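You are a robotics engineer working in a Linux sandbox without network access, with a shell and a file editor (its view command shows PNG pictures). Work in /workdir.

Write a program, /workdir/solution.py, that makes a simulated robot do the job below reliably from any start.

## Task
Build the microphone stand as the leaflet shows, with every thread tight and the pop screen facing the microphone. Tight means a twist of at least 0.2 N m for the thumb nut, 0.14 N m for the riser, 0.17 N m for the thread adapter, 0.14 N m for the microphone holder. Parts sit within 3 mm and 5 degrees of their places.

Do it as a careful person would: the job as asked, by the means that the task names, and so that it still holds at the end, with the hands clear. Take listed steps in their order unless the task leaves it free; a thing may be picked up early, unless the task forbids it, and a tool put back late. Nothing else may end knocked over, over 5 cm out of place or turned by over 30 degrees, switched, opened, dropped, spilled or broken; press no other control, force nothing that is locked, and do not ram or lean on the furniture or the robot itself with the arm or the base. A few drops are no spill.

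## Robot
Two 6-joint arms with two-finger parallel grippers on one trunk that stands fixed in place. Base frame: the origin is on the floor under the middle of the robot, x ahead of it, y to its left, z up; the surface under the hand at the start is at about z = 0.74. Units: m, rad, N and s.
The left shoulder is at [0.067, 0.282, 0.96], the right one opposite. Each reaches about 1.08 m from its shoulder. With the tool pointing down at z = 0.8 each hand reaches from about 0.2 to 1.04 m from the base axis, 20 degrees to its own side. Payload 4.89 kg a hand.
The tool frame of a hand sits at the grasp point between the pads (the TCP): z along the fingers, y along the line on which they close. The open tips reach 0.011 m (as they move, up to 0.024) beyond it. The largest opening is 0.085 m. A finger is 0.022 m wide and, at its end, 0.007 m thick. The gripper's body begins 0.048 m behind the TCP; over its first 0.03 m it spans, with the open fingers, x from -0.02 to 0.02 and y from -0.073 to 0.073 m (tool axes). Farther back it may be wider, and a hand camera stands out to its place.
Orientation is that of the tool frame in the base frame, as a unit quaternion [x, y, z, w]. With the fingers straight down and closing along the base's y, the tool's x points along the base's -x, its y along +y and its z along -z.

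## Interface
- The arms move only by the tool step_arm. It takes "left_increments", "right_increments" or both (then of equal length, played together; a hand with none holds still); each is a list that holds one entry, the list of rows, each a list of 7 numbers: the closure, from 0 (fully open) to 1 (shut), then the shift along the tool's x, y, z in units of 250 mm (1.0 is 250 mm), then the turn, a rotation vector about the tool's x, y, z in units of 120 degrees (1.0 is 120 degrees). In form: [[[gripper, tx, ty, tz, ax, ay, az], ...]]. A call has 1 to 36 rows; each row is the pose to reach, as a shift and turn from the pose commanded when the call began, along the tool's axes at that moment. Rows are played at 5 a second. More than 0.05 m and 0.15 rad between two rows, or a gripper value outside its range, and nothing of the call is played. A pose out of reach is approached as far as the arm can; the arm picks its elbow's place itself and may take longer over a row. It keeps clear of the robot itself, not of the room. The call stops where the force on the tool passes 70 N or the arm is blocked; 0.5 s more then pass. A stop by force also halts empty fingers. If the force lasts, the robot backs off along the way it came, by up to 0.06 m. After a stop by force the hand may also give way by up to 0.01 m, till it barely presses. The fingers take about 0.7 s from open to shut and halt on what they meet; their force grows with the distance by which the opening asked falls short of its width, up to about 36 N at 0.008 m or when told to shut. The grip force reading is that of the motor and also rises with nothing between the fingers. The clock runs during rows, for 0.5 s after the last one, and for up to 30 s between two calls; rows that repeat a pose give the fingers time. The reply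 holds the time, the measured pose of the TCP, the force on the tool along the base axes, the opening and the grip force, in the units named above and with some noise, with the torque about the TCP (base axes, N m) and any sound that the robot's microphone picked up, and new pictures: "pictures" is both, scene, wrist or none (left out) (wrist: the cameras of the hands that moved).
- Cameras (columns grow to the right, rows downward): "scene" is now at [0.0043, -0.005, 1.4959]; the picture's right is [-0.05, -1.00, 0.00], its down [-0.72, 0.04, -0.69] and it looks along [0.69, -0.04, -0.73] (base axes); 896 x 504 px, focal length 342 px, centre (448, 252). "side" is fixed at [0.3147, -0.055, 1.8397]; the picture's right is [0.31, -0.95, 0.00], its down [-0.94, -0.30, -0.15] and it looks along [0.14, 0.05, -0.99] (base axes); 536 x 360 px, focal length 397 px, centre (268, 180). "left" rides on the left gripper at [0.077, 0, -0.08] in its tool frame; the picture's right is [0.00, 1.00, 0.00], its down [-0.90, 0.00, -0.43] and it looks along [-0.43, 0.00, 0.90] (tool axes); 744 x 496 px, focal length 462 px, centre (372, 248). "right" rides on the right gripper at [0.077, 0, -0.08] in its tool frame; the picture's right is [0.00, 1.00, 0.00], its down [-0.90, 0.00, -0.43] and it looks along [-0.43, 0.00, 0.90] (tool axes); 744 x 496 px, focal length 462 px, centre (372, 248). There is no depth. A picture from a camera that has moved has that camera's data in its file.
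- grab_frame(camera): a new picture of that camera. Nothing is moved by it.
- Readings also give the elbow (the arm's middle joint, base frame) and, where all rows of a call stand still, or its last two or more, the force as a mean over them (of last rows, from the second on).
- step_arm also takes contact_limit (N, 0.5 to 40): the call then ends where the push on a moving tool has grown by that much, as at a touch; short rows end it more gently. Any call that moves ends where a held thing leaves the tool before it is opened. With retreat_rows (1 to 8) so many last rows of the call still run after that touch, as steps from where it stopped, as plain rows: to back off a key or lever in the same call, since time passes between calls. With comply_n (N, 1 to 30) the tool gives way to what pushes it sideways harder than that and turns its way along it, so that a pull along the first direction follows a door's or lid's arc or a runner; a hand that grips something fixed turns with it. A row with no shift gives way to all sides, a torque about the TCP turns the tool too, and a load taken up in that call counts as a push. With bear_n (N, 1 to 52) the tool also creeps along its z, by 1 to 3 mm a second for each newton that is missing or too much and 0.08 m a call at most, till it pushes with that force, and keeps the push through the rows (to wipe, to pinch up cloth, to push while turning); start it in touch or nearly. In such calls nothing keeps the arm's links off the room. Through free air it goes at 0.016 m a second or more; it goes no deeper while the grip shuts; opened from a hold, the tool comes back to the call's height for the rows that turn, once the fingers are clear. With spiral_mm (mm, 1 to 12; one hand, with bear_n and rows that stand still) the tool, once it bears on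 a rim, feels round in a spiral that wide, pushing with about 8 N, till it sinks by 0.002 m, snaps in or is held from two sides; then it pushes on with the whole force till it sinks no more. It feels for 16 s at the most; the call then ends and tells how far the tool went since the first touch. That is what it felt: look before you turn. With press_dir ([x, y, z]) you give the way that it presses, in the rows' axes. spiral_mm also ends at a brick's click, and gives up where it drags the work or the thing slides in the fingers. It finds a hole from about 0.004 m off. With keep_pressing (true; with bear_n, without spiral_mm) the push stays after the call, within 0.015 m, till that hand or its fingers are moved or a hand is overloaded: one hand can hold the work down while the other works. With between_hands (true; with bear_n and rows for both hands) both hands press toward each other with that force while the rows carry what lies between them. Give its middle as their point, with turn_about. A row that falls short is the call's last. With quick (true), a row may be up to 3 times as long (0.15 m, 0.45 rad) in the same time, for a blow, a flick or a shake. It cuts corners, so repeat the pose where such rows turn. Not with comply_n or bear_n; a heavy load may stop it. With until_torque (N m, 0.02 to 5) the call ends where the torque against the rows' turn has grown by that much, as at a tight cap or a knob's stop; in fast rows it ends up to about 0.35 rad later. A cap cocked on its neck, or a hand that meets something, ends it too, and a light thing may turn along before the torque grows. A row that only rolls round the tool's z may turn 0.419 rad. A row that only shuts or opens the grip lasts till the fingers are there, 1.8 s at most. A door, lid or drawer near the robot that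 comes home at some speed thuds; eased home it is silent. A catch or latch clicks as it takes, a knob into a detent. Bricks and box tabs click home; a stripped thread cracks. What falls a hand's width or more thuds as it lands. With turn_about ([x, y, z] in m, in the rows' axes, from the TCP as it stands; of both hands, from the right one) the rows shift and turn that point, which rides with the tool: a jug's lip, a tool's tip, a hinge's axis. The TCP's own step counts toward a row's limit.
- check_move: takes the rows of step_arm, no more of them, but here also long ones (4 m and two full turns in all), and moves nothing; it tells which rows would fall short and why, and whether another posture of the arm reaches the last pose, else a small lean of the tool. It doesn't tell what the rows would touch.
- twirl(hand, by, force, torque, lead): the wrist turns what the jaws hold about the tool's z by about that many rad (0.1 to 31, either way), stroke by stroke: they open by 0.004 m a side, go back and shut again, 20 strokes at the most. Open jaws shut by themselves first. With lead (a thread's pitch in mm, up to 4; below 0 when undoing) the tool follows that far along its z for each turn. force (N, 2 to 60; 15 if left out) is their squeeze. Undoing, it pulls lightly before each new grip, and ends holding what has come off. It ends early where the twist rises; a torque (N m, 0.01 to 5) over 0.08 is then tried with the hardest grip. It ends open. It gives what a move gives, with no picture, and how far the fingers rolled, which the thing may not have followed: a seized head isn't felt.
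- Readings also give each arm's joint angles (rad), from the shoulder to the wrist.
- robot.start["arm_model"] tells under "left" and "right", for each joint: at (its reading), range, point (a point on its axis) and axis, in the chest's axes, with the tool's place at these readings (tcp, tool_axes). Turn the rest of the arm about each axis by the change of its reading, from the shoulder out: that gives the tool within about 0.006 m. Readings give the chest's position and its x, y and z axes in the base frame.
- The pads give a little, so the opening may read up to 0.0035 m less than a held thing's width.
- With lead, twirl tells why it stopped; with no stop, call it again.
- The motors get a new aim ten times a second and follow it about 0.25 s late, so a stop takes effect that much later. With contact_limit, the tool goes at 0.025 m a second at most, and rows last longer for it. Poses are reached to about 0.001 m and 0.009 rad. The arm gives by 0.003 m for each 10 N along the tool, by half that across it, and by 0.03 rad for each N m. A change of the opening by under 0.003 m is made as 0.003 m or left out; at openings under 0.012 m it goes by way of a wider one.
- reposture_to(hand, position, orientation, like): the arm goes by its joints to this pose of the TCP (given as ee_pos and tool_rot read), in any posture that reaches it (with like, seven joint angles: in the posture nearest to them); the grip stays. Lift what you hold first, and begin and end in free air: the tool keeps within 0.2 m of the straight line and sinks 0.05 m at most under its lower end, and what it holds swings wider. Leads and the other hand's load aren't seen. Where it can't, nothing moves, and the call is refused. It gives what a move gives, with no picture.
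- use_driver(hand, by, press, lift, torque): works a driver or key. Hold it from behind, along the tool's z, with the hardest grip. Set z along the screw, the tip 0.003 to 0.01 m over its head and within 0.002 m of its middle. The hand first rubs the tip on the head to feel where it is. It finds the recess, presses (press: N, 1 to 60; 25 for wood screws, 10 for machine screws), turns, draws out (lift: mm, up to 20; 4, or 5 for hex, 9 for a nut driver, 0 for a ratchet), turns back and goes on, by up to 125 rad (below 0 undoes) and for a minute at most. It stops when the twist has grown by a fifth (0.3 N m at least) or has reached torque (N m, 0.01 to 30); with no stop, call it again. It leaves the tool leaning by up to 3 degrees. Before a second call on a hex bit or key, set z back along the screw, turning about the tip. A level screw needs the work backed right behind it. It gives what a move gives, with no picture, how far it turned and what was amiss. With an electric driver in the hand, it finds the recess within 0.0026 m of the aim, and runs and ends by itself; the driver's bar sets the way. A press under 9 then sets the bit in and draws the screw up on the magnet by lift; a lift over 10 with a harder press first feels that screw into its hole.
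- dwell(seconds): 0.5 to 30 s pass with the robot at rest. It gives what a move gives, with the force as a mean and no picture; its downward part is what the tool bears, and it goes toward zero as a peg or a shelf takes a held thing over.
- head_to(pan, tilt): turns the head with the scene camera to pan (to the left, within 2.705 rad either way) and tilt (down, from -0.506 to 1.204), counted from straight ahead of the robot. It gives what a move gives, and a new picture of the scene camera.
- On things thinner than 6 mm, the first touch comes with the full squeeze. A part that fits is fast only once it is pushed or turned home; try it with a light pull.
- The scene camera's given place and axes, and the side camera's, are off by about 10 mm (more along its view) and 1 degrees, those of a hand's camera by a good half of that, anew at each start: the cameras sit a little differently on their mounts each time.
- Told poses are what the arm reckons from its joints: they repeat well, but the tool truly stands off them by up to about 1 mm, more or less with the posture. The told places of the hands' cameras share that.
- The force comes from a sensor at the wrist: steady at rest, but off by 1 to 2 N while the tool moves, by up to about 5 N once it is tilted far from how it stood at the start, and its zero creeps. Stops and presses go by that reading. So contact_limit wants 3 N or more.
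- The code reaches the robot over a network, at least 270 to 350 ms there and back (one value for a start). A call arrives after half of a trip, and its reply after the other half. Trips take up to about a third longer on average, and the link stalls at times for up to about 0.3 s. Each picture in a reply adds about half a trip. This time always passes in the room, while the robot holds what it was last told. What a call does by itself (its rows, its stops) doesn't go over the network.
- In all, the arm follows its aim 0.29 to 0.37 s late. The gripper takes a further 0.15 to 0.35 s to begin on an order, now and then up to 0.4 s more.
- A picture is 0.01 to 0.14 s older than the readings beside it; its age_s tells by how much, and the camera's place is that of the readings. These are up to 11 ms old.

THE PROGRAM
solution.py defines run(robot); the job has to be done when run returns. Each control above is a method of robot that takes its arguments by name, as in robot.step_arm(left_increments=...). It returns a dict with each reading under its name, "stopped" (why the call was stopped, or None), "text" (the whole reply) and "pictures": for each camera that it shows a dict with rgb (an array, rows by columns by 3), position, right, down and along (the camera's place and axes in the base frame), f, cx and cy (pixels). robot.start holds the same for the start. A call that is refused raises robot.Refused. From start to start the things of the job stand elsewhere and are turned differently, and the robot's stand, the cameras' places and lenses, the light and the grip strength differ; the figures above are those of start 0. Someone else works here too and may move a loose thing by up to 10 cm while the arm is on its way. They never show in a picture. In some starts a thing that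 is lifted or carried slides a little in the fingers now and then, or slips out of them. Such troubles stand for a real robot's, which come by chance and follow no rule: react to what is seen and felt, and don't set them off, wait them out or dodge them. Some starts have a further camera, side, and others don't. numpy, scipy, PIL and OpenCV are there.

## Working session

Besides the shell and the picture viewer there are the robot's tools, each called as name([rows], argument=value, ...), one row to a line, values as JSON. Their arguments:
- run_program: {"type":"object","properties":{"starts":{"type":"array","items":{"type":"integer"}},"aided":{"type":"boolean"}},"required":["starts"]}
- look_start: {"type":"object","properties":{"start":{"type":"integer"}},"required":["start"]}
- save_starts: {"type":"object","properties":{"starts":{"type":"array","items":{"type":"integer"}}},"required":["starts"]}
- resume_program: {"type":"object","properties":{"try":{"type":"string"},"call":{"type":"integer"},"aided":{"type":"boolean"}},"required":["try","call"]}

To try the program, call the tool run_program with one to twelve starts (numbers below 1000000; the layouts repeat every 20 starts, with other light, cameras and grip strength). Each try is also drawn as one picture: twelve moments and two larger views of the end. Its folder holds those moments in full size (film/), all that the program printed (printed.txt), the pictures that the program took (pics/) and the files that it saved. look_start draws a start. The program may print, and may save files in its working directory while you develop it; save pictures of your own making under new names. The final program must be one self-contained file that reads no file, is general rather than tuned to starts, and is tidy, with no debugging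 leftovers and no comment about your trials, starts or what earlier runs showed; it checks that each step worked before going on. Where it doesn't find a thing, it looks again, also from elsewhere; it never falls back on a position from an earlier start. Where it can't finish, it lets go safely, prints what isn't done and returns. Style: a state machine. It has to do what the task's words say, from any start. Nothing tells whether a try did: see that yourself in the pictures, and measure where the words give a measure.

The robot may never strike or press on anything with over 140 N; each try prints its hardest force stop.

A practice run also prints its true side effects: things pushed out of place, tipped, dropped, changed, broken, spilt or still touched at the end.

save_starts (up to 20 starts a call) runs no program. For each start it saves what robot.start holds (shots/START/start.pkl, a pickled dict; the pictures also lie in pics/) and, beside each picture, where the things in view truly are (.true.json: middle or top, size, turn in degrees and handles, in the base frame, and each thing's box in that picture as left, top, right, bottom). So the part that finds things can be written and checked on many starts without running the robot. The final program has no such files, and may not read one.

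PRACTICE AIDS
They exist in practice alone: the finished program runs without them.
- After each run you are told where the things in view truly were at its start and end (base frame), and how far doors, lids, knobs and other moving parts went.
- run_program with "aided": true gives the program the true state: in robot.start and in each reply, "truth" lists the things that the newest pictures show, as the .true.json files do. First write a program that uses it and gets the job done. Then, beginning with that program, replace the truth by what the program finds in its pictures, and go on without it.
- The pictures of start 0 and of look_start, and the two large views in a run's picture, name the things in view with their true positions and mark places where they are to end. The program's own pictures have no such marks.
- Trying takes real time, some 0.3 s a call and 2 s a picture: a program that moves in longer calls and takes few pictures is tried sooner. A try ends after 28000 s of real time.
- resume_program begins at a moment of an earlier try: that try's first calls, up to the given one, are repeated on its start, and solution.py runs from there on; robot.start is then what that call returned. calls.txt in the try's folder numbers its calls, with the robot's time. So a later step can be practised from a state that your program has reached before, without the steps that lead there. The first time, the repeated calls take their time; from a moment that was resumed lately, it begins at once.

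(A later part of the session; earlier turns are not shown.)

run_program(starts=[17,1,2,3,4,6,8,10,12,13,14,15], aided=true)

```text
start 17: the program ran to its end; ended at 1169 s after 345 calls; force stops 0; side effects: none; picture: runs/014_start17/film.png
truly, at the start (base frame, m): stand base middle [0.434, -0.02, 0.771], turned 18.0 degrees; three-armed plate middle [0.617, 0.128, 0.763], turned -10.0 degrees; rubber bush middle [0.416, 0.156, 0.755], turned -10.0 degrees; rubber bush middle [0.577, 0.283, 0.755], turned 136.0 degrees; load washer middle [0.41, 0.255, 0.758], turned -90.0 degrees; rubber bush middle [0.441, 0.39, 0.746], turned -159.0 degrees; rubber bush middle [0.465, 0.19, 0.755], turned -90.0 degrees; load washer middle [0.465, 0.255, 0.758], turned -90.0 degrees; rubber bush middle [0.427, 0.196, 0.755], turned -117.0 degrees; rubber bush middle [0.505, 0.176, 0.755], turned -34.0 degrees; load washer middle [0.52, 0.255, 0.758], turned -90.0 degrees; blue collar middle [0.426, -0.292, 0.758], turned -84.0 degrees; grey microphone middle [0.519, -0.355, 0.798], turned -160.0 degrees; blue windscreen middle [0.452, -0.393, 0.771], turned -64.0 degrees; pop screen middle [0.601, -0.242, 0.865], turned -84.0 degrees; thumb nut middle [0.499, 0.131, 0.756], turned -166.0 degrees
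truly, at the end (base frame, m): stand base middle [0.434, -0.02, 0.771], turned 18.0 degrees; three-armed plate middle [0.617, 0.128, 0.763], turned -10.0 degrees; rubber bush middle [0.416, 0.156, 0.755], turned -10.0 degrees; rubber bush middle [0.577, 0.283, 0.755], turned 136.0 degrees; load washer middle [0.41, 0.255, 0.758], turned -90.0 degrees; rubber bush middle [0.441, 0.39, 0.746], turned -159.0 degrees; rubber bush middle [0.465, 0.19, 0.755], turned -90.0 degrees; load washer middle [0.465, 0.255, 0.758], turned -90.0 degrees; rubber bush middle [0.427, 0.196, 0.755], turned -117.0 degrees; rubber bush middle [0.505, 0.176, 0.755], turned -34.0 degrees; load washer middle [0.52, 0.255, 0.758], turned -90.0 degrees; blue collar middle [0.426, -0.292, 0.758], turned -84.0 degrees; grey microphone middle [0.519, -0.355, 0.798], turned -160.0 degrees; blue windscreen middle [0.452, -0.393, 0.771], turned -64.0 degrees; pop screen middle [0.45, -0.078, 0.876], turned 18.0 degrees; thumb nut middle [0.499, 0.131, 0.756], turned -166.0 degrees
the stand is built

start 1: the program ran to its end; ended at 804 s after 205 calls; force stops 0; side effects: none; picture: runs/014_start1/film.png
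truly, at the start (base frame, m): stand base middle [0.708, -0.034, 0.771], turned -162.0 degrees; three-armed plate middle [0.807, 0.261, 0.766], turned 177.0 degrees; rubber bush middle [0.558, 0.134, 0.755], turned -90.0 degrees; rubber bush middle [0.671, 0.204, 0.755], turned 88.0 degrees; load washer middle [0.558, 0.254, 0.758], turned -90.0 degrees; rubber bush middle [0.63, 0.195, 0.755], turned 51.0 degrees; rubber bush middle [0.701, 0.317, 0.755], turned -121.0 degrees; load washer middle [0.613, 0.254, 0.758], turned -90.0 degrees; rubber bush middle [0.691, 0.389, 0.746], turned -73.0 degrees; rubber bush middle [0.72, 0.134, 0.755], turned -136.0 degrees; load washer middle [0.668, 0.254, 0.758], turned -90.0 degrees; blue collar middle [0.57, -0.28, 0.758], turned -90.0 degrees; grey microphone middle [0.645, -0.28, 0.798], turned -90.0 degrees; blue windscreen middle [0.601, -0.373, 0.771], turned -130.0 degrees; pop screen middle [0.75, -0.25, 0.865], turned -90.0 degrees; thumb nut middle [0.559, 0.175, 0.757], turned -162.0 degrees
truly, at the end (base frame, m): stand base middle [0.708, -0.034, 0.771], turned -162.0 degrees; three-armed plate middle [0.891, 0.226, 0.754], turned 135.0 degrees; rubber bush middle [0.558, 0.134, 0.755], turned -90.0 degrees; rubber bush middle [0.671, 0.204, 0.755], turned 88.0 degrees; load washer middle [0.558, 0.034, 0.742], turned -134.0 degrees; rubber bush middle [0.63, 0.195, 0.755], turned 51.0 degrees; rubber bush middle [0.701, 0.317, 0.755], turned -121.0 degrees; load washer middle [0.613, 0.254, 0.758], turned -90.0 degrees; rubber bush middle [0.691, 0.389, 0.746], turned -73.0 degrees; rubber bush middle [0.72, 0.134, 0.755], turned -136.0 degrees; load washer middle [0.668, 0.254, 0.758], turned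 -90.0 degrees; blue collar middle [0.57, -0.28, 0.758], turned -90.0 degrees; grey microphone middle [0.509, -0.078, 0.789], turned 87.0 degrees; blue windscreen middle [0.601, -0.373, 0.771], turned -130.0 degrees; pop screen middle [0.75, -0.25, 0.865], turned -90.0 degrees; thumb nut middle [0.86, 0.372, 0.747], turned -107.0 degrees
mount: dropped
mount: dropped
mount: dropped
mount: dropped
not mounted: nut, microphone, plate, washer, bush, bush, bush, bush, bush, bush, washer, washer, nut, nut, riser, collar, adapter, holder, windscreen, pop screen

start 2: the program ran to its end; ended at 881 s after 226 calls; force stops 0; side effects: none; picture: runs/014_start2/film.png
truly, at the start (base frame, m): stand base middle [0.635, -0.029, 0.771], turned 97.0 degrees; three-armed plate middle [0.714, 0.206, 0.768], turned -79.0 degrees; rubber bush middle [0.51, 0.135, 0.755], turned -90.0 degrees; rubber bush middle [0.506, 0.368, 0.751], turned 99.0 degrees; load washer middle [0.51, 0.255, 0.758], turned -90.0 degrees; rubber bush middle [0.55, 0.158, 0.755], turned -34.0 degrees; rubber bush middle [0.609, 0.297, 0.755], turned 153.0 degrees; load washer middle [0.565, 0.255, 0.758], turned -90.0 degrees; rubber bush middle [0.62, 0.135, 0.755], turned -90.0 degrees; rubber bush middle [0.554, 0.329, 0.755], turned -56.0 degrees; load washer middle [0.62, 0.255, 0.758], turned -90.0 degrees; blue collar middle [0.527, -0.293, 0.758], turned -88.0 degrees; grey microphone middle [0.602, -0.291, 0.798], turned -88.0 degrees; blue windscreen middle [0.577, -0.375, 0.771], turned -55.0 degrees; pop screen middle [0.706, -0.257, 0.865], turned -88.0 degrees; thumb nut middle [0.58, 0.39, 0.747], turned -36.0 degrees
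truly, at the end (base frame, m): stand base middle [0.635, -0.029, 0.771], turned 97.0 degrees; three-armed plate middle [0.714, 0.206, 0.768], turned -79.0 degrees; rubber bush middle [0.51, 0.135, 0.755], turned -90.0 degrees; rubber bush middle [0.506, 0.368, 0.751], turned 99.0 degrees; load washer middle [0.51, 0.255, 0.758], turned -90.0 degrees; rubber bush middle [0.55, 0.158, 0.755], turned -34.0 degrees; rubber bush middle [0.609, 0.297, 0.755], turned 153.0 degrees; load washer middle [0.565, 0.255, 0.758], turned -90.0 degrees; rubber bush middle [0.484, 0.027, 0.746], turned -27.0 degrees; rubber bush middle [0.554, 0.329, 0.755], turned -56.0 degrees; load washer middle [0.702, 0.31, 0.751], turned -174.0 degrees; blue collar middle [0.493, -0.094, 0.742], turned -161.0 degrees; grey microphone middle [0.602, -0.291, 0.798], turned -88.0 degrees; blue windscreen middle [0.577, -0.375, 0.771], turned -55.0 degrees; pop screen middle [0.706, -0.257, 0.865], turned -88.0 degrees; thumb nut middle [0.58, 0.39, 0.747], turned -36.0 degrees
mount: dropped
mount: dropped
mount: dropped
pick: the fingers didn't close on the collar
mount: dropped
not mounted: bush, collar, holder, washer, bush, bush, plate, bush, bush, bush, washer, washer, nut, nut, nut, riser, adapter, microphone, windscreen, pop screen

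start 3: the program ran to its end; ended at 1103 s after 265 calls; force stops 0; side effects: none; picture: runs/014_start3/film.png
truly, at the start (base frame, m): stand base middle [0.59, 0.056, 0.771], turned 83.0 degrees; three-armed plate middle [0.636, 0.241, 0.763], turned 66.0 degrees; rubber bush middle [0.46, 0.235, 0.755], turned -90.0 degrees; rubber bush middle [0.46, 0.29, 0.755], turned -90.0 degrees; load washer middle [0.46, 0.355, 0.758], turned -90.0 degrees; rubber bush middle [0.515, 0.235, 0.755], turned -90.0 degrees; rubber bush middle [0.521, 0.309, 0.755], turned 18.0 degrees; load washer middle [0.515, 0.355, 0.758], turned -90.0 degrees; rubber bush middle [0.643, 0.453, 0.755], turned -93.0 degrees; rubber bush middle [0.454, 0.487, 0.746], turned -91.0 degrees; load washer middle [0.57, 0.355, 0.758], turned -90.0 degrees; blue collar middle [0.47, -0.18, 0.758], turned -90.0 degrees; grey microphone middle [0.479, -0.271, 0.798], turned -98.0 degrees; blue windscreen middle [0.569, -0.28, 0.771], turned 88.0 degrees; pop screen middle [0.65, -0.15, 0.865], turned -90.0 degrees; thumb nut middle [0.526, 0.407, 0.756], turned -54.0 degrees
truly, at the end (base frame, m): stand base middle [0.59, 0.056, 0.771], turned 83.0 degrees; three-armed plate middle [0.636, 0.241, 0.763], turned 66.0 degrees; rubber bush middle [0.46, 0.235, 0.755], turned -90.0 degrees; rubber bush middle [0.46, 0.29, 0.755], turned -90.0 degrees; load washer middle [0.46, 0.355, 0.758], turned -90.0 degrees; rubber bush middle [0.515, 0.235, 0.755], turned -90.0 degrees; rubber bush middle [0.521, 0.309, 0.755], turned 18.0 degrees; load washer middle [0.515, 0.355, 0.758], turned -90.0 degrees; rubber bush middle [0.643, 0.453, 0.755], turned -93.0 degrees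; rubber bush middle [0.454, 0.487, 0.746], turned -91.0 degrees; load washer middle [0.65, 0.301, 0.751], turned -37.0 degrees; blue collar middle [0.47, -0.18, 0.758], turned -90.0 degrees; grey microphone middle [0.479, -0.271, 0.798], turned -98.0 degrees; blue windscreen middle [0.571, -0.392, 0.762], turned 87.0 degrees; pop screen middle [0.65, -0.15, 0.865], turned -90.0 degrees; thumb nut middle [0.526, 0.407, 0.756], turned -54.0 degrees
mount: dropped
mount: dropped
set_down: the riser has slipped out of the fingers
mount: dropped
pick: the riser has slipped out of the fingers
no riser is to be seen
mount: dropped
not mounted: washer, riser, windscreen, nut, bush, bush, bush, plate, bush, bush, bush, washer, washer, nut, nut, collar, adapter, holder, microphone, pop screen

start 4: the program ran to its end; ended at 741 s after 190 calls; force stops 0; side effects: none; picture: runs/014_start4/film.png
truly, at the start (base frame, m): stand base middle [0.645, -0.023, 0.771], turned 105.0 degrees; three-armed plate middle [0.811, 0.2, 0.763], turned -79.0 degrees; rubber bush middle [0.639, 0.339, 0.755], turned -100.0 degrees; rubber bush middle [0.659, 0.388, 0.746], turned 73.0 degrees; load washer middle [0.61, 0.255, 0.758], turned -90.0 degrees; rubber bush middle [0.704, 0.304, 0.755], turned -55.0 degrees; rubber bush middle [0.649, 0.175, 0.755], turned -126.0 degrees; load washer middle [0.665, 0.255, 0.758], turned -90.0 degrees; rubber bush middle [0.72, 0.135, 0.755], turned -90.0 degrees; rubber bush middle [0.72, 0.19, 0.755], turned -90.0 degrees; load washer middle [0.72, 0.255, 0.758], turned -90.0 degrees; blue collar middle [0.628, -0.286, 0.758], turned -92.0 degrees; grey microphone middle [0.597, -0.368, 0.798], turned -122.0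 degrees; blue windscreen middle [0.663, -0.362, 0.771], turned 91.0 degrees; pop screen middle [0.809, -0.263, 0.865], turned -92.0 degrees; thumb nut middle [0.6, 0.203, 0.756], turned -99.0 degrees
truly, at the end (base frame, m): stand base middle [0.645, -0.023, 0.771], turned 105.0 degrees; three-armed plate middle [0.826, 0.019, 0.754], turned -45.0 degrees; rubber bush middle [0.639, 0.339, 0.755], turned -100.0 degrees; rubber bush middle [0.659, 0.388, 0.746], turned 73.0 degrees; load washer middle [0.61, 0.255, 0.758], turned -90.0 degrees; rubber bush middle [0.704, 0.304, 0.755], turned -55.0 degrees; rubber bush middle [0.649, 0.175, 0.755], turned -126.0 degrees; load washer middle [0.665, 0.255, 0.758], turned -90.0 degrees; rubber bush middle [0.72, 0.135, 0.755], turned -90.0 degrees; rubber bush middle [0.72, 0.19, 0.755], turned -87.0 degrees; load washer middle [0.772, 0.23, 0.751], turned -28.0 degrees; blue collar middle [0.628, -0.286, 0.758], turned -92.0 degrees; grey microphone middle [0.598, -0.5, 0.789], turned -138.0 degrees; blue windscreen middle [0.663, -0.362, 0.771], turned 91.0 degrees; pop screen middle [0.809, -0.263, 0.865], turned -92.0 degrees; thumb nut middle [0.6, 0.203, 0.756], turned -99.0 degrees
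mount: dropped
mount: dropped
mount: dropped
mount: dropped
pick: the fingers didn't close on the washer
pick: the fingers didn't close on the washer
pick: the fingers didn't close on the washer
not mounted: washer, adapter, microphone, plate, bush, bush, bush, bush, bush, bush, washer, washer, nut, nut, nut, riser, collar, holder, windscreen, pop screen

start 6: the program ran to its end; ended at 999 s after 269 calls; force stops 0; side effects: none; picture: runs/014_start6/film.png
truly, at the start (base frame, m): stand base middle [0.657, -0.034, 0.771], turned -101.0 degrees; three-armed plate middle [0.798, 0.23, 0.77], turned -90.0 degrees; rubber bush middle [0.734, 0.144, 0.755], turned -19.0 degrees; rubber bush middle [0.61, 0.19, 0.755], turned -90.0 degrees; load washer middle [0.61, 0.255, 0.758], turned -90.0 degrees; rubber bush middle [0.665, 0.135, 0.755], turned -90.0 degrees; rubber bush middle [0.762, 0.33, 0.755], turned 21.0 degrees; load washer middle [0.665, 0.255, 0.758], turned -90.0 degrees; rubber bush middle [0.676, 0.18, 0.755], turned 58.0 degrees; rubber bush middle [0.72, 0.19, 0.755], turned -90.0 degrees; load washer middle [0.72, 0.255, 0.758], turned -90.0 degrees; blue collar middle [0.617, -0.301, 0.758], turned -87.0 degrees; grey microphone middle [0.668, -0.384, 0.798], turned 144.0 degrees; blue windscreen middle [0.777, -0.368, 0.771], turned 144.0 degrees; pop screen middle [0.796, -0.261, 0.865], turned -87.0 degrees; thumb nut middle [0.642, 0.382, 0.747], turned -84.0 degrees
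truly, at the end (base frame, m): stand base middle [0.657, -0.034, 0.771], turned -101.0 degrees; three-armed plate middle [0.798, 0.23, 0.77], turned -90.0 degrees; rubber bush middle [0.734, 0.144, 0.755], turned -19.0 degrees; rubber bush middle [0.61, 0.19, 0.755], turned -90.0 degrees; load washer middle [0.61, 0.255, 0.758], turned -90.0 degrees; rubber bush middle [0.665, 0.135, 0.755], turned -90.0 degrees; rubber bush middle [0.762, 0.33, 0.755], turned 21.0 degrees; load washer middle [0.665, 0.255, 0.758], turned -90.0 degrees; rubber bush middle [0.676, 0.18, 0.755], turned 58.0 degrees; rubber bush middle [0.8, 0.15, 0.755], turned -44.0 degrees; load washer middle [0.708, 0.202, 0.751], turned -81.0 degrees; blue collar middle [0.565, -0.485, 0.742], turned 16.0 degrees; grey microphone middle [0.668, -0.384, 0.798], turned 144.0 degrees; blue windscreen middle [0.778, -0.368, 0.771], turned 144.0 degrees; pop screen middle [0.796, -0.261, 0.865], turned -87.0 degrees; thumb nut middle [0.642, 0.382, 0.747], turned -84.0 degrees
mount: dropped
mount: dropped
mount: dropped
pick: the fingers didn't close on the washer
pick: the fingers didn't close on the washer
pick: the fingers didn't close on the washer
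pick: the fingers didn't close on the washer
pick: the fingers didn't close on the washer
pick: the fingers didn't close on the washer
mount: dropped
not mounted: nut, washer, holder, collar, bush, bush, bush, plate, bush, bush, bush, washer, washer, nut, nut, riser, adapter, microphone, windscreen, pop screen

start 8: the program ran to its end; ended at 659 s after 181 calls; force stops 0; side effects: none; picture: runs/014_start8/film.png
truly, at the start (base frame, m): stand base middle [0.5, 0.01, 0.771], turned 90.0 degrees; three-armed plate middle [0.717, 0.319, 0.76], turned -19.0 degrees; rubber bush middle [0.46, 0.185, 0.755], turned -90.0 degrees; rubber bush middle [0.615, 0.284, 0.755], turned -148.0 degrees; load washer middle [0.46, 0.305, 0.758], turned -90.0 degrees; rubber bush middle [0.561, 0.437, 0.746], turned -141.0 degrees; rubber bush middle [0.515, 0.24, 0.755], turned -90.0 degrees; load washer middle [0.515, 0.305, 0.758], turned -90.0 degrees; rubber bush middle [0.57, 0.185, 0.755], turned -90.0 degrees; rubber bush middle [0.57, 0.24, 0.755], turned -90.0 degrees; load washer middle [0.57, 0.305, 0.758], turned -90.0 degrees; blue collar middle [0.476, -0.232, 0.758], turned -87.0 degrees; grey microphone middle [0.521, -0.298, 0.798], turned -115.0 degrees; blue windscreen middle [0.591, -0.327, 0.771], turned 28.0 degrees; pop screen middle [0.654, -0.194, 0.865], turned -87.0 degrees; thumb nut middle [0.46, 0.37, 0.756], turned -90.0 degrees
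truly, at the end (base frame, m): stand base middle [0.5, 0.01, 0.771], turned 90.0 degrees; three-armed plate middle [0.821, 0.325, 0.754], turned -30.0 degrees; rubber bush middle [0.46, 0.185, 0.755], turned -90.0 degrees; rubber bush middle [0.615, 0.284, 0.755], turned -148.0 degrees; load washer middle [0.46, 0.305, 0.758], turned -90.0 degrees; rubber bush middle [0.561, 0.437, 0.746], turned -141.0 degrees; rubber bush middle [0.515, 0.24, 0.755], turned -90.0 degrees; load washer middle [0.515, 0.305, 0.758], turned -90.0 degrees; rubber bush middle [0.643, 0.071, 0.746], turned -99.0 degrees; rubber bush middle [0.57, 0.24, 0.755], turned -90.0 degrees; load washer middle [0.57, 0.305, 0.758], turned -90.0 degrees; blue collar middle [0.476, -0.232, 0.758], turned -87.0 degrees; grey microphone middle [0.51, -0.457, 0.789], turned 74.0 degrees; blue windscreen middle [0.679, -0.43, 0.762], turned 107.0 degrees; pop screen middle [0.654, -0.194, 0.865], turned -87.0 degrees; thumb nut middle [0.46, 0.37, 0.756], turned -90.0 degrees
mount: dropped
mount: dropped
mount: dropped
mount: dropped
not mounted: windscreen, bush, plate, microphone, bush, bush, bush, bush, bush, washer, washer, washer, nut, nut, nut, riser, collar, adapter, holder, pop screen

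start 10: the program ran to its end; ended at 979 s after 259 calls; force stops 0; side effects: none; picture: runs/014_start10/film.png
truly, at the start (base frame, m): stand base middle [0.561, -0.035, 0.771], turned 125.0 degrees; three-armed plate middle [0.698, 0.23, 0.77], turned -90.0 degrees; rubber bush middle [0.503, 0.155, 0.755], turned -171.0 degrees; rubber bush middle [0.582, 0.195, 0.755], turned -102.0 degrees; load washer middle [0.51, 0.255, 0.758], turned -90.0 degrees; rubber bush middle [0.565, 0.135, 0.755], turned -90.0 degrees; rubber bush middle [0.673, 0.14, 0.755], turned -163.0 degrees; load washer middle [0.565, 0.255, 0.758], turned -90.0 degrees; rubber bush middle [0.62, 0.135, 0.755], turned -90.0 degrees; rubber bush middle [0.551, 0.325, 0.755], turned -178.0 degrees; load washer middle [0.62, 0.255, 0.758], turned -90.0 degrees; blue collar middle [0.513, -0.306, 0.758], turned -86.0 degrees; grey microphone middle [0.67, -0.362, 0.798], turned 101.0 degrees; blue windscreen middle [0.59, -0.394, 0.771], turned 39.0 degrees; pop screen middle [0.69, -0.263, 0.865], turned -86.0 degrees; thumb nut middle [0.554, 0.372, 0.749], turned 72.0 degrees
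truly, at the end (base frame, m): stand base middle [0.561, -0.035, 0.771], turned 125.0 degrees; three-armed plate middle [0.698, 0.23, 0.77], turned -90.0 degrees; rubber bush middle [0.503, 0.155, 0.755], turned -171.0 degrees; rubber bush middle [0.582, 0.195, 0.755], turned -102.0 degrees; load washer middle [0.51, 0.255, 0.758], turned -90.0 degrees; rubber bush middle [0.565, 0.135, 0.755], turned -90.0 degrees; rubber bush middle [0.673, 0.14, 0.755], turned -163.0 degrees; load washer middle [0.553, 0.17, 0.751], turned -109.0 degrees; rubber bush middle [0.62, 0.135, 0.755], turned -90.0 degrees; rubber bush middle [0.551, 0.325, 0.755], turned -178.0 degrees; load washer middle [0.62, 0.255, 0.758], turned -105.0 degrees; blue collar middle [0.459, -0.147, 0.742], turned -68.0 degrees; grey microphone middle [0.67, -0.362, 0.798], turned 101.0 degrees; blue windscreen middle [0.59, -0.394, 0.771], turned 39.0 degrees; pop screen middle [0.69, -0.263, 0.865], turned -86.0 degrees; thumb nut middle [0.554, 0.372, 0.749], turned 72.0 degrees
mount: dropped
mount: dropped
mount: dropped
mount: dropped
pick: the fingers didn't close on the washer
pick: the fingers didn't close on the washer
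pick: the fingers didn't close on the washer
pick: the fingers didn't close on the washer
pick: the fingers didn't close on the washer
pick: the fingers didn't close on the washer
not mounted: washer, collar, adapter, nut, bush, bush, bush, plate, bush, bush, bush, washer, washer, nut, nut, riser, holder, microphone, windscreen, pop screen

start 12: the program ran to its end; ended at 697 s after 183 calls; force stops 0; side effects: none; picture: runs/014_start12/film.png
truly, at the start (base frame, m): stand base middle [0.562, -0.033, 0.771], turned 115.0 degrees; three-armed plate middle [0.644, 0.162, 0.763], turned 112.0 degrees; rubber bush middle [0.472, 0.199, 0.755], turned -119.0 degrees; rubber bush middle [0.595, 0.384, 0.746], turned 1.0 degrees; load washer middle [0.46, 0.255, 0.758], turned -90.0 degrees; rubber bush middle [0.637, 0.383, 0.746], turned -115.0 degrees; rubber bush middle [0.49, 0.324, 0.755], turned 75.0 degrees; load washer middle [0.515, 0.255, 0.758], turned -90.0 degrees; rubber bush middle [0.453, 0.291, 0.755], turned -174.0 degrees; rubber bush middle [0.508, 0.149, 0.755], turned 88.0 degrees; load washer middle [0.57, 0.255, 0.758], turned -90.0 degrees; blue collar middle [0.478, -0.28, 0.758], turned -90.0 degrees; grey microphone middle [0.538, -0.336, 0.798], turned 146.0 degrees; blue windscreen middle [0.614, -0.381, 0.771], turned 149.0 degrees; pop screen middle [0.658, -0.251, 0.865], turned -90.0 degrees; thumb nut middle [0.468, 0.388, 0.747], turned 69.0 degrees
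truly, at the end (base frame, m): stand base middle [0.562, -0.033, 0.771], turned 115.0 degrees; three-armed plate middle [0.644, 0.162, 0.763], turned 112.0 degrees; rubber bush middle [0.472, 0.199, 0.755], turned -119.0 degrees; rubber bush middle [0.595, 0.384, 0.746], turned 1.0 degrees; load washer middle [0.46, 0.255, 0.758], turned -90.0 degrees; rubber bush middle [0.637, 0.383, 0.746], turned -115.0 degrees; rubber bush middle [0.49, 0.324, 0.755], turned 75.0 degrees; load washer middle [0.515, 0.255, 0.758], turned -90.0 degrees; rubber bush middle [0.453, 0.291, 0.755], turned -174.0 degrees; rubber bush middle [0.508, 0.149, 0.755], turned 88.0 degrees; load washer middle [0.57, 0.255, 0.758], turned -91.0 degrees; blue collar middle [0.477, -0.281, 0.758], turned -91.0 degrees; grey microphone middle [0.411, -0.509, 0.789], turned -160.0 degrees; blue windscreen middle [0.558, -0.525, 0.762], turned -95.0 degrees; pop screen middle [0.658, -0.251, 0.865], turned -90.0 degrees; thumb nut middle [0.468, 0.388, 0.747], turned 69.0 degrees
mount: dropped
mount: dropped
mount: dropped
mount: dropped
not mounted: microphone, nut, holder, windscreen, bush, bush, bush, plate, bush, bush, bush, washer, washer, washer, nut, nut, riser, collar, adapter, pop screen

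start 13: the program ran to its end; ended at 745 s after 202 calls; force stops 0; side effects: none; picture: runs/014_start13/film.png
truly, at the start (base frame, m): stand base middle [0.711, 0.016, 0.771], turned 98.0 degrees; three-armed plate middle [0.749, 0.28, 0.77], turned -90.0 degrees; rubber bush middle [0.711, 0.37, 0.755], turned 177.0 degrees; rubber bush middle [0.654, 0.432, 0.746], turned 73.0 degrees; load washer middle [0.56, 0.305, 0.758], turned -90.0 degrees; rubber bush middle [0.561, 0.185, 0.755], turned -18.0 degrees; rubber bush middle [0.696, 0.439, 0.746], turned 178.0 degrees; load washer middle [0.615, 0.305, 0.758], turned -90.0 degrees; rubber bush middle [0.723, 0.18, 0.755], turned 166.0 degrees; rubber bush middle [0.67, 0.24, 0.755], turned -90.0 degrees; load washer middle [0.67, 0.305, 0.758], turned -90.0 degrees; blue collar middle [0.574, -0.245, 0.758], turned -91.0 degrees; grey microphone middle [0.64, -0.294, 0.798], turned 161.0 degrees; blue windscreen middle [0.73, -0.323, 0.771], turned 64.0 degrees; pop screen middle [0.754, -0.219, 0.865], turned -91.0 degrees; thumb nut middle [0.61, 0.422, 0.749], turned 25.0 degrees
truly, at the end (base frame, m): stand base middle [0.711, 0.016, 0.771], turned 98.0 degrees; three-armed plate middle [0.885, 0.292, 0.754], turned -150.0 degrees; rubber bush middle [0.711, 0.37, 0.755], turned 177.0 degrees; rubber bush middle [0.654, 0.432, 0.746], turned 73.0 degrees; load washer middle [0.579, 0.25, 0.751], turned -67.0 degrees; rubber bush middle [0.561, 0.185, 0.755], turned -18.0 degrees; rubber bush middle [0.696, 0.439, 0.746], turned 178.0 degrees; load washer middle [0.615, 0.305, 0.758], turned -90.0 degrees; rubber bush middle [0.721, 0.176, 0.755], turned 144.0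 degrees; rubber bush middle [0.67, 0.24, 0.755], turned -90.0 degrees; load washer middle [0.67, 0.305, 0.758], turned -90.0 degrees; blue collar middle [0.574, -0.245, 0.758], turned -91.0 degrees; grey microphone middle [0.64, -0.294, 0.798], turned 161.0 degrees; blue windscreen middle [0.73, -0.323, 0.771], turned 64.0 degrees; pop screen middle [0.754, -0.219, 0.865], turned -91.0 degrees; thumb nut middle [0.61, 0.422, 0.749], turned 25.0 degrees
mount: dropped
pick: the fingers didn't close on the washer
pick: the fingers didn't close on the washer
pick: the washer has slipped out of the fingers
pick: the fingers didn't close on the washer
pick: the fingers didn't close on the washer
pick: the fingers didn't close on the washer
mount: dropped
mount: dropped
mount: dropped
not mounted: adapter, plate, nut, washer, bush, bush, bush, bush, bush, bush, washer, washer, nut, nut, riser, collar, holder, microphone, windscreen, pop screen

start 14: the program ran to its end; ended at 862 s after 218 calls; force stops 0; side effects: none; picture: runs/014_start14/film.png
truly, at the start (base frame, m): stand base middle [0.522, -0.035, 0.771], turned -83.0 degrees; three-armed plate middle [0.621, 0.223, 0.771], turned -14.0 degrees; rubber bush middle [0.417, 0.387, 0.746], turned -36.0 degrees; rubber bush middle [0.425, 0.131, 0.755], turned 136.0 degrees; load washer middle [0.41, 0.255, 0.758], turned -90.0 degrees; rubber bush middle [0.465, 0.135, 0.755], turned -90.0 degrees; rubber bush middle [0.465, 0.19, 0.755], turned -90.0 degrees; load washer middle [0.465, 0.255, 0.758], turned -90.0 degrees; rubber bush middle [0.417, 0.336, 0.755], turned 91.0 degrees; rubber bush middle [0.52, 0.19, 0.755], turned -90.0 degrees; load washer middle [0.52, 0.255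, 0.758], turned -90.0 degrees; blue collar middle [0.42, -0.28, 0.758], turned -90.0 degrees; grey microphone middle [0.499, -0.316, 0.798], turned 164.0 degrees; blue windscreen middle [0.579, -0.365, 0.771], turned -120.0 degrees; pop screen middle [0.6, -0.25, 0.865], turned -90.0 degrees; thumb nut middle [0.417, 0.297, 0.756], turned -176.0 degrees
truly, at the end (base frame, m): stand base middle [0.522, -0.035, 0.771], turned -83.0 degrees; three-armed plate middle [0.621, 0.223, 0.771], turned -14.0 degrees; rubber bush middle [0.417, 0.387, 0.746], turned -36.0 degrees; rubber bush middle [0.425, 0.131, 0.755], turned 136.0 degrees; load washer middle [0.41, 0.255, 0.758], turned -90.0 degrees; rubber bush middle [0.667, 0.017, 0.746], turned -34.0 degrees; rubber bush middle [0.465, 0.19, 0.755], turned -90.0 degrees; load washer middle [0.465, 0.255, 0.758], turned -90.0 degrees; rubber bush middle [0.417, 0.336, 0.755], turned 91.0 degrees; rubber bush middle [0.52, 0.19, 0.755], turned -90.0 degrees; load washer middle [0.586, 0.141, 0.751], turned 129.0 degrees; blue collar middle [0.42, -0.28, 0.758], turned -90.0 degrees; grey microphone middle [0.512, -0.502, 0.789], turned 38.0 degrees; blue windscreen middle [0.579, -0.365, 0.771], turned -120.0 degrees; pop screen middle [0.6, -0.25, 0.865], turned -90.0 degrees; thumb nut middle [0.417, 0.297, 0.756], turned -176.0 degrees
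mount: dropped
mount: dropped
pick: the fingers didn't close on the washer
mount: dropped
mount: dropped
pick: the holder isn't where it was seen
not mounted: holder, microphone, washer, bush, bush, bush, plate, bush, bush, bush, washer, washer, nut, nut, nut, riser, collar, adapter, windscreen, pop screen

start 15: the program ran to its end; ended at 872 s after 222 calls; force stops 0; side effects: none; picture: runs/014_start15/film.png
truly, at the start (base frame, m): stand base middle [0.574, 0.055, 0.771], turned 129.0 degrees; three-armed plate middle [0.68, 0.37, 0.763], turned 19.0 degrees; rubber bush middle [0.543, 0.24, 0.755], turned -99.0 degrees; rubber bush middle [0.57, 0.392, 0.755], turned 155.0 degrees; load washer middle [0.462, 0.35, 0.758], turned -91.0 degrees; rubber bush middle [0.534, 0.478, 0.746], turned -9.0 degrees; rubber bush middle [0.502, 0.298, 0.755], turned -70.0 degrees; load washer middle [0.517, 0.35, 0.758], turned -91.0 degrees; rubber bush middle [0.597, 0.482, 0.746], turned -26.0 degrees; rubber bush middle [0.455, 0.259, 0.755], turned -19.0 degrees; load washer middle [0.572, 0.349, 0.758], turned -91.0 degrees; blue collar middle [0.47, -0.18, 0.758], turned -90.0 degrees; grey microphone middle [0.662, -0.225, 0.798], turned -172.0 degrees; blue windscreen middle [0.541, -0.303, 0.768], turned 77.0 degrees; pop screen middle [0.65, -0.15, 0.865], turned -90.0 degrees; thumb nut middle [0.463, 0.415, 0.756], turned -91.0 degrees
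truly, at the end (base frame, m): stand base middle [0.574, 0.055, 0.771], turned 129.0 degrees; three-armed plate middle [0.813, 0.323, 0.754], turned -30.0 degrees; rubber bush middle [0.543, 0.24, 0.755], turned -99.0 degrees; rubber bush middle [0.57, 0.392, 0.755], turned 155.0 degrees; load washer middle [0.462, 0.35, 0.758], turned -91.0 degrees; rubber bush middle [0.534, 0.478, 0.746], turned -9.0 degrees; rubber bush middle [0.502, 0.298, 0.755], turned -70.0 degrees; load washer middle [0.518, 0.35, 0.758], turned -93.0 degrees; rubber bush middle [0.597, 0.482, 0.746], turned -26.0 degrees; rubber bush middle [0.455, 0.259, 0.755], turned -19.0 degrees; load washer middle [0.572, 0.349, 0.758], turned -91.0 degrees; blue collar middle [0.457, -0.363, 0.742], turned -167.0 degrees; grey microphone middle [0.662, -0.225, 0.798], turned -172.0 degrees; blue windscreen middle [0.699, -0.389, 0.762], turned 120.0 degrees; pop screen middle [0.65, -0.15, 0.865], turned -90.0 degrees; thumb nut middle [0.463, 0.415, 0.756], turned -91.0 degrees
mount: dropped
set_down: the nut has slipped out of the fingers
mount: dropped
mount: dropped
mount: dropped
not mounted: plate, windscreen, collar, nut, bush, bush, bush, bush, bush, bush, washer, washer, washer, nut, nut, riser, adapter, holder, microphone, pop screen
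```

```bash
cd /workdir && ls && wc -l src/*.py && ls runs | tail -30
```

```text
__pycache__
a.txt
an1.py
an10.py
an11.py
an12.py
an13.py
an14.py
an15.py
an16.py
an17.py
an18.py
an19.py
an2.py
an3.py
an4.py
an5.py
an6.py
an7.py
an8.py
an9.py
b.txt
both.sh
build.py
c.txt
cal
data.py
dbg1.py
dbg2.py
dbg3.py
dbg4.py
det.txt
dev_log.py
dev_rec.py
e1.py
e2.py
e3.py
ed.py
exp2.py
exp3.py
exp4.py
exp_1.py
exp_a.py
exp_base.py
grab.py
lib.py
m0.pkl
meas.py
mk.sh
mont.py
new
o1.txt
o2.txt
p.out
pics
plan.txt
prof.py
rd.py
replay.py
runs
sheet.py
shots
solution.py
src
src_v1
start0
t1.py
t2.py
t3.py
t4.py
t5.py
t6.py
t_cal.py
t_det.py
t_kin.py
t_plan.py
truth.py
v
v.png
v1.py
v2.py
   288 src/a_geometry.py
   166 src/b_parts.py
    60 src/b_tool.py
   228 src/c_vision.py
   159 src/d_finding.py
   253 src/d_parts.py
   213 src/e_arms.py
   500 src/f_plans.py
   439 src/g_job.py
  2306 total
012_start4
012_start5
012_start6
012_start7
012_start8
012_start9
013_start0
013_start1
013_start10
013_start12
013_start17
013_start2
013_start3
013_start4
013_start6
013_start7
013_start8
013_start9
014_start1
014_start10
014_start12
014_start13
014_start14
014_start15
014_start17
014_start2
014_start3
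014_start4
014_start6
014_start8
```

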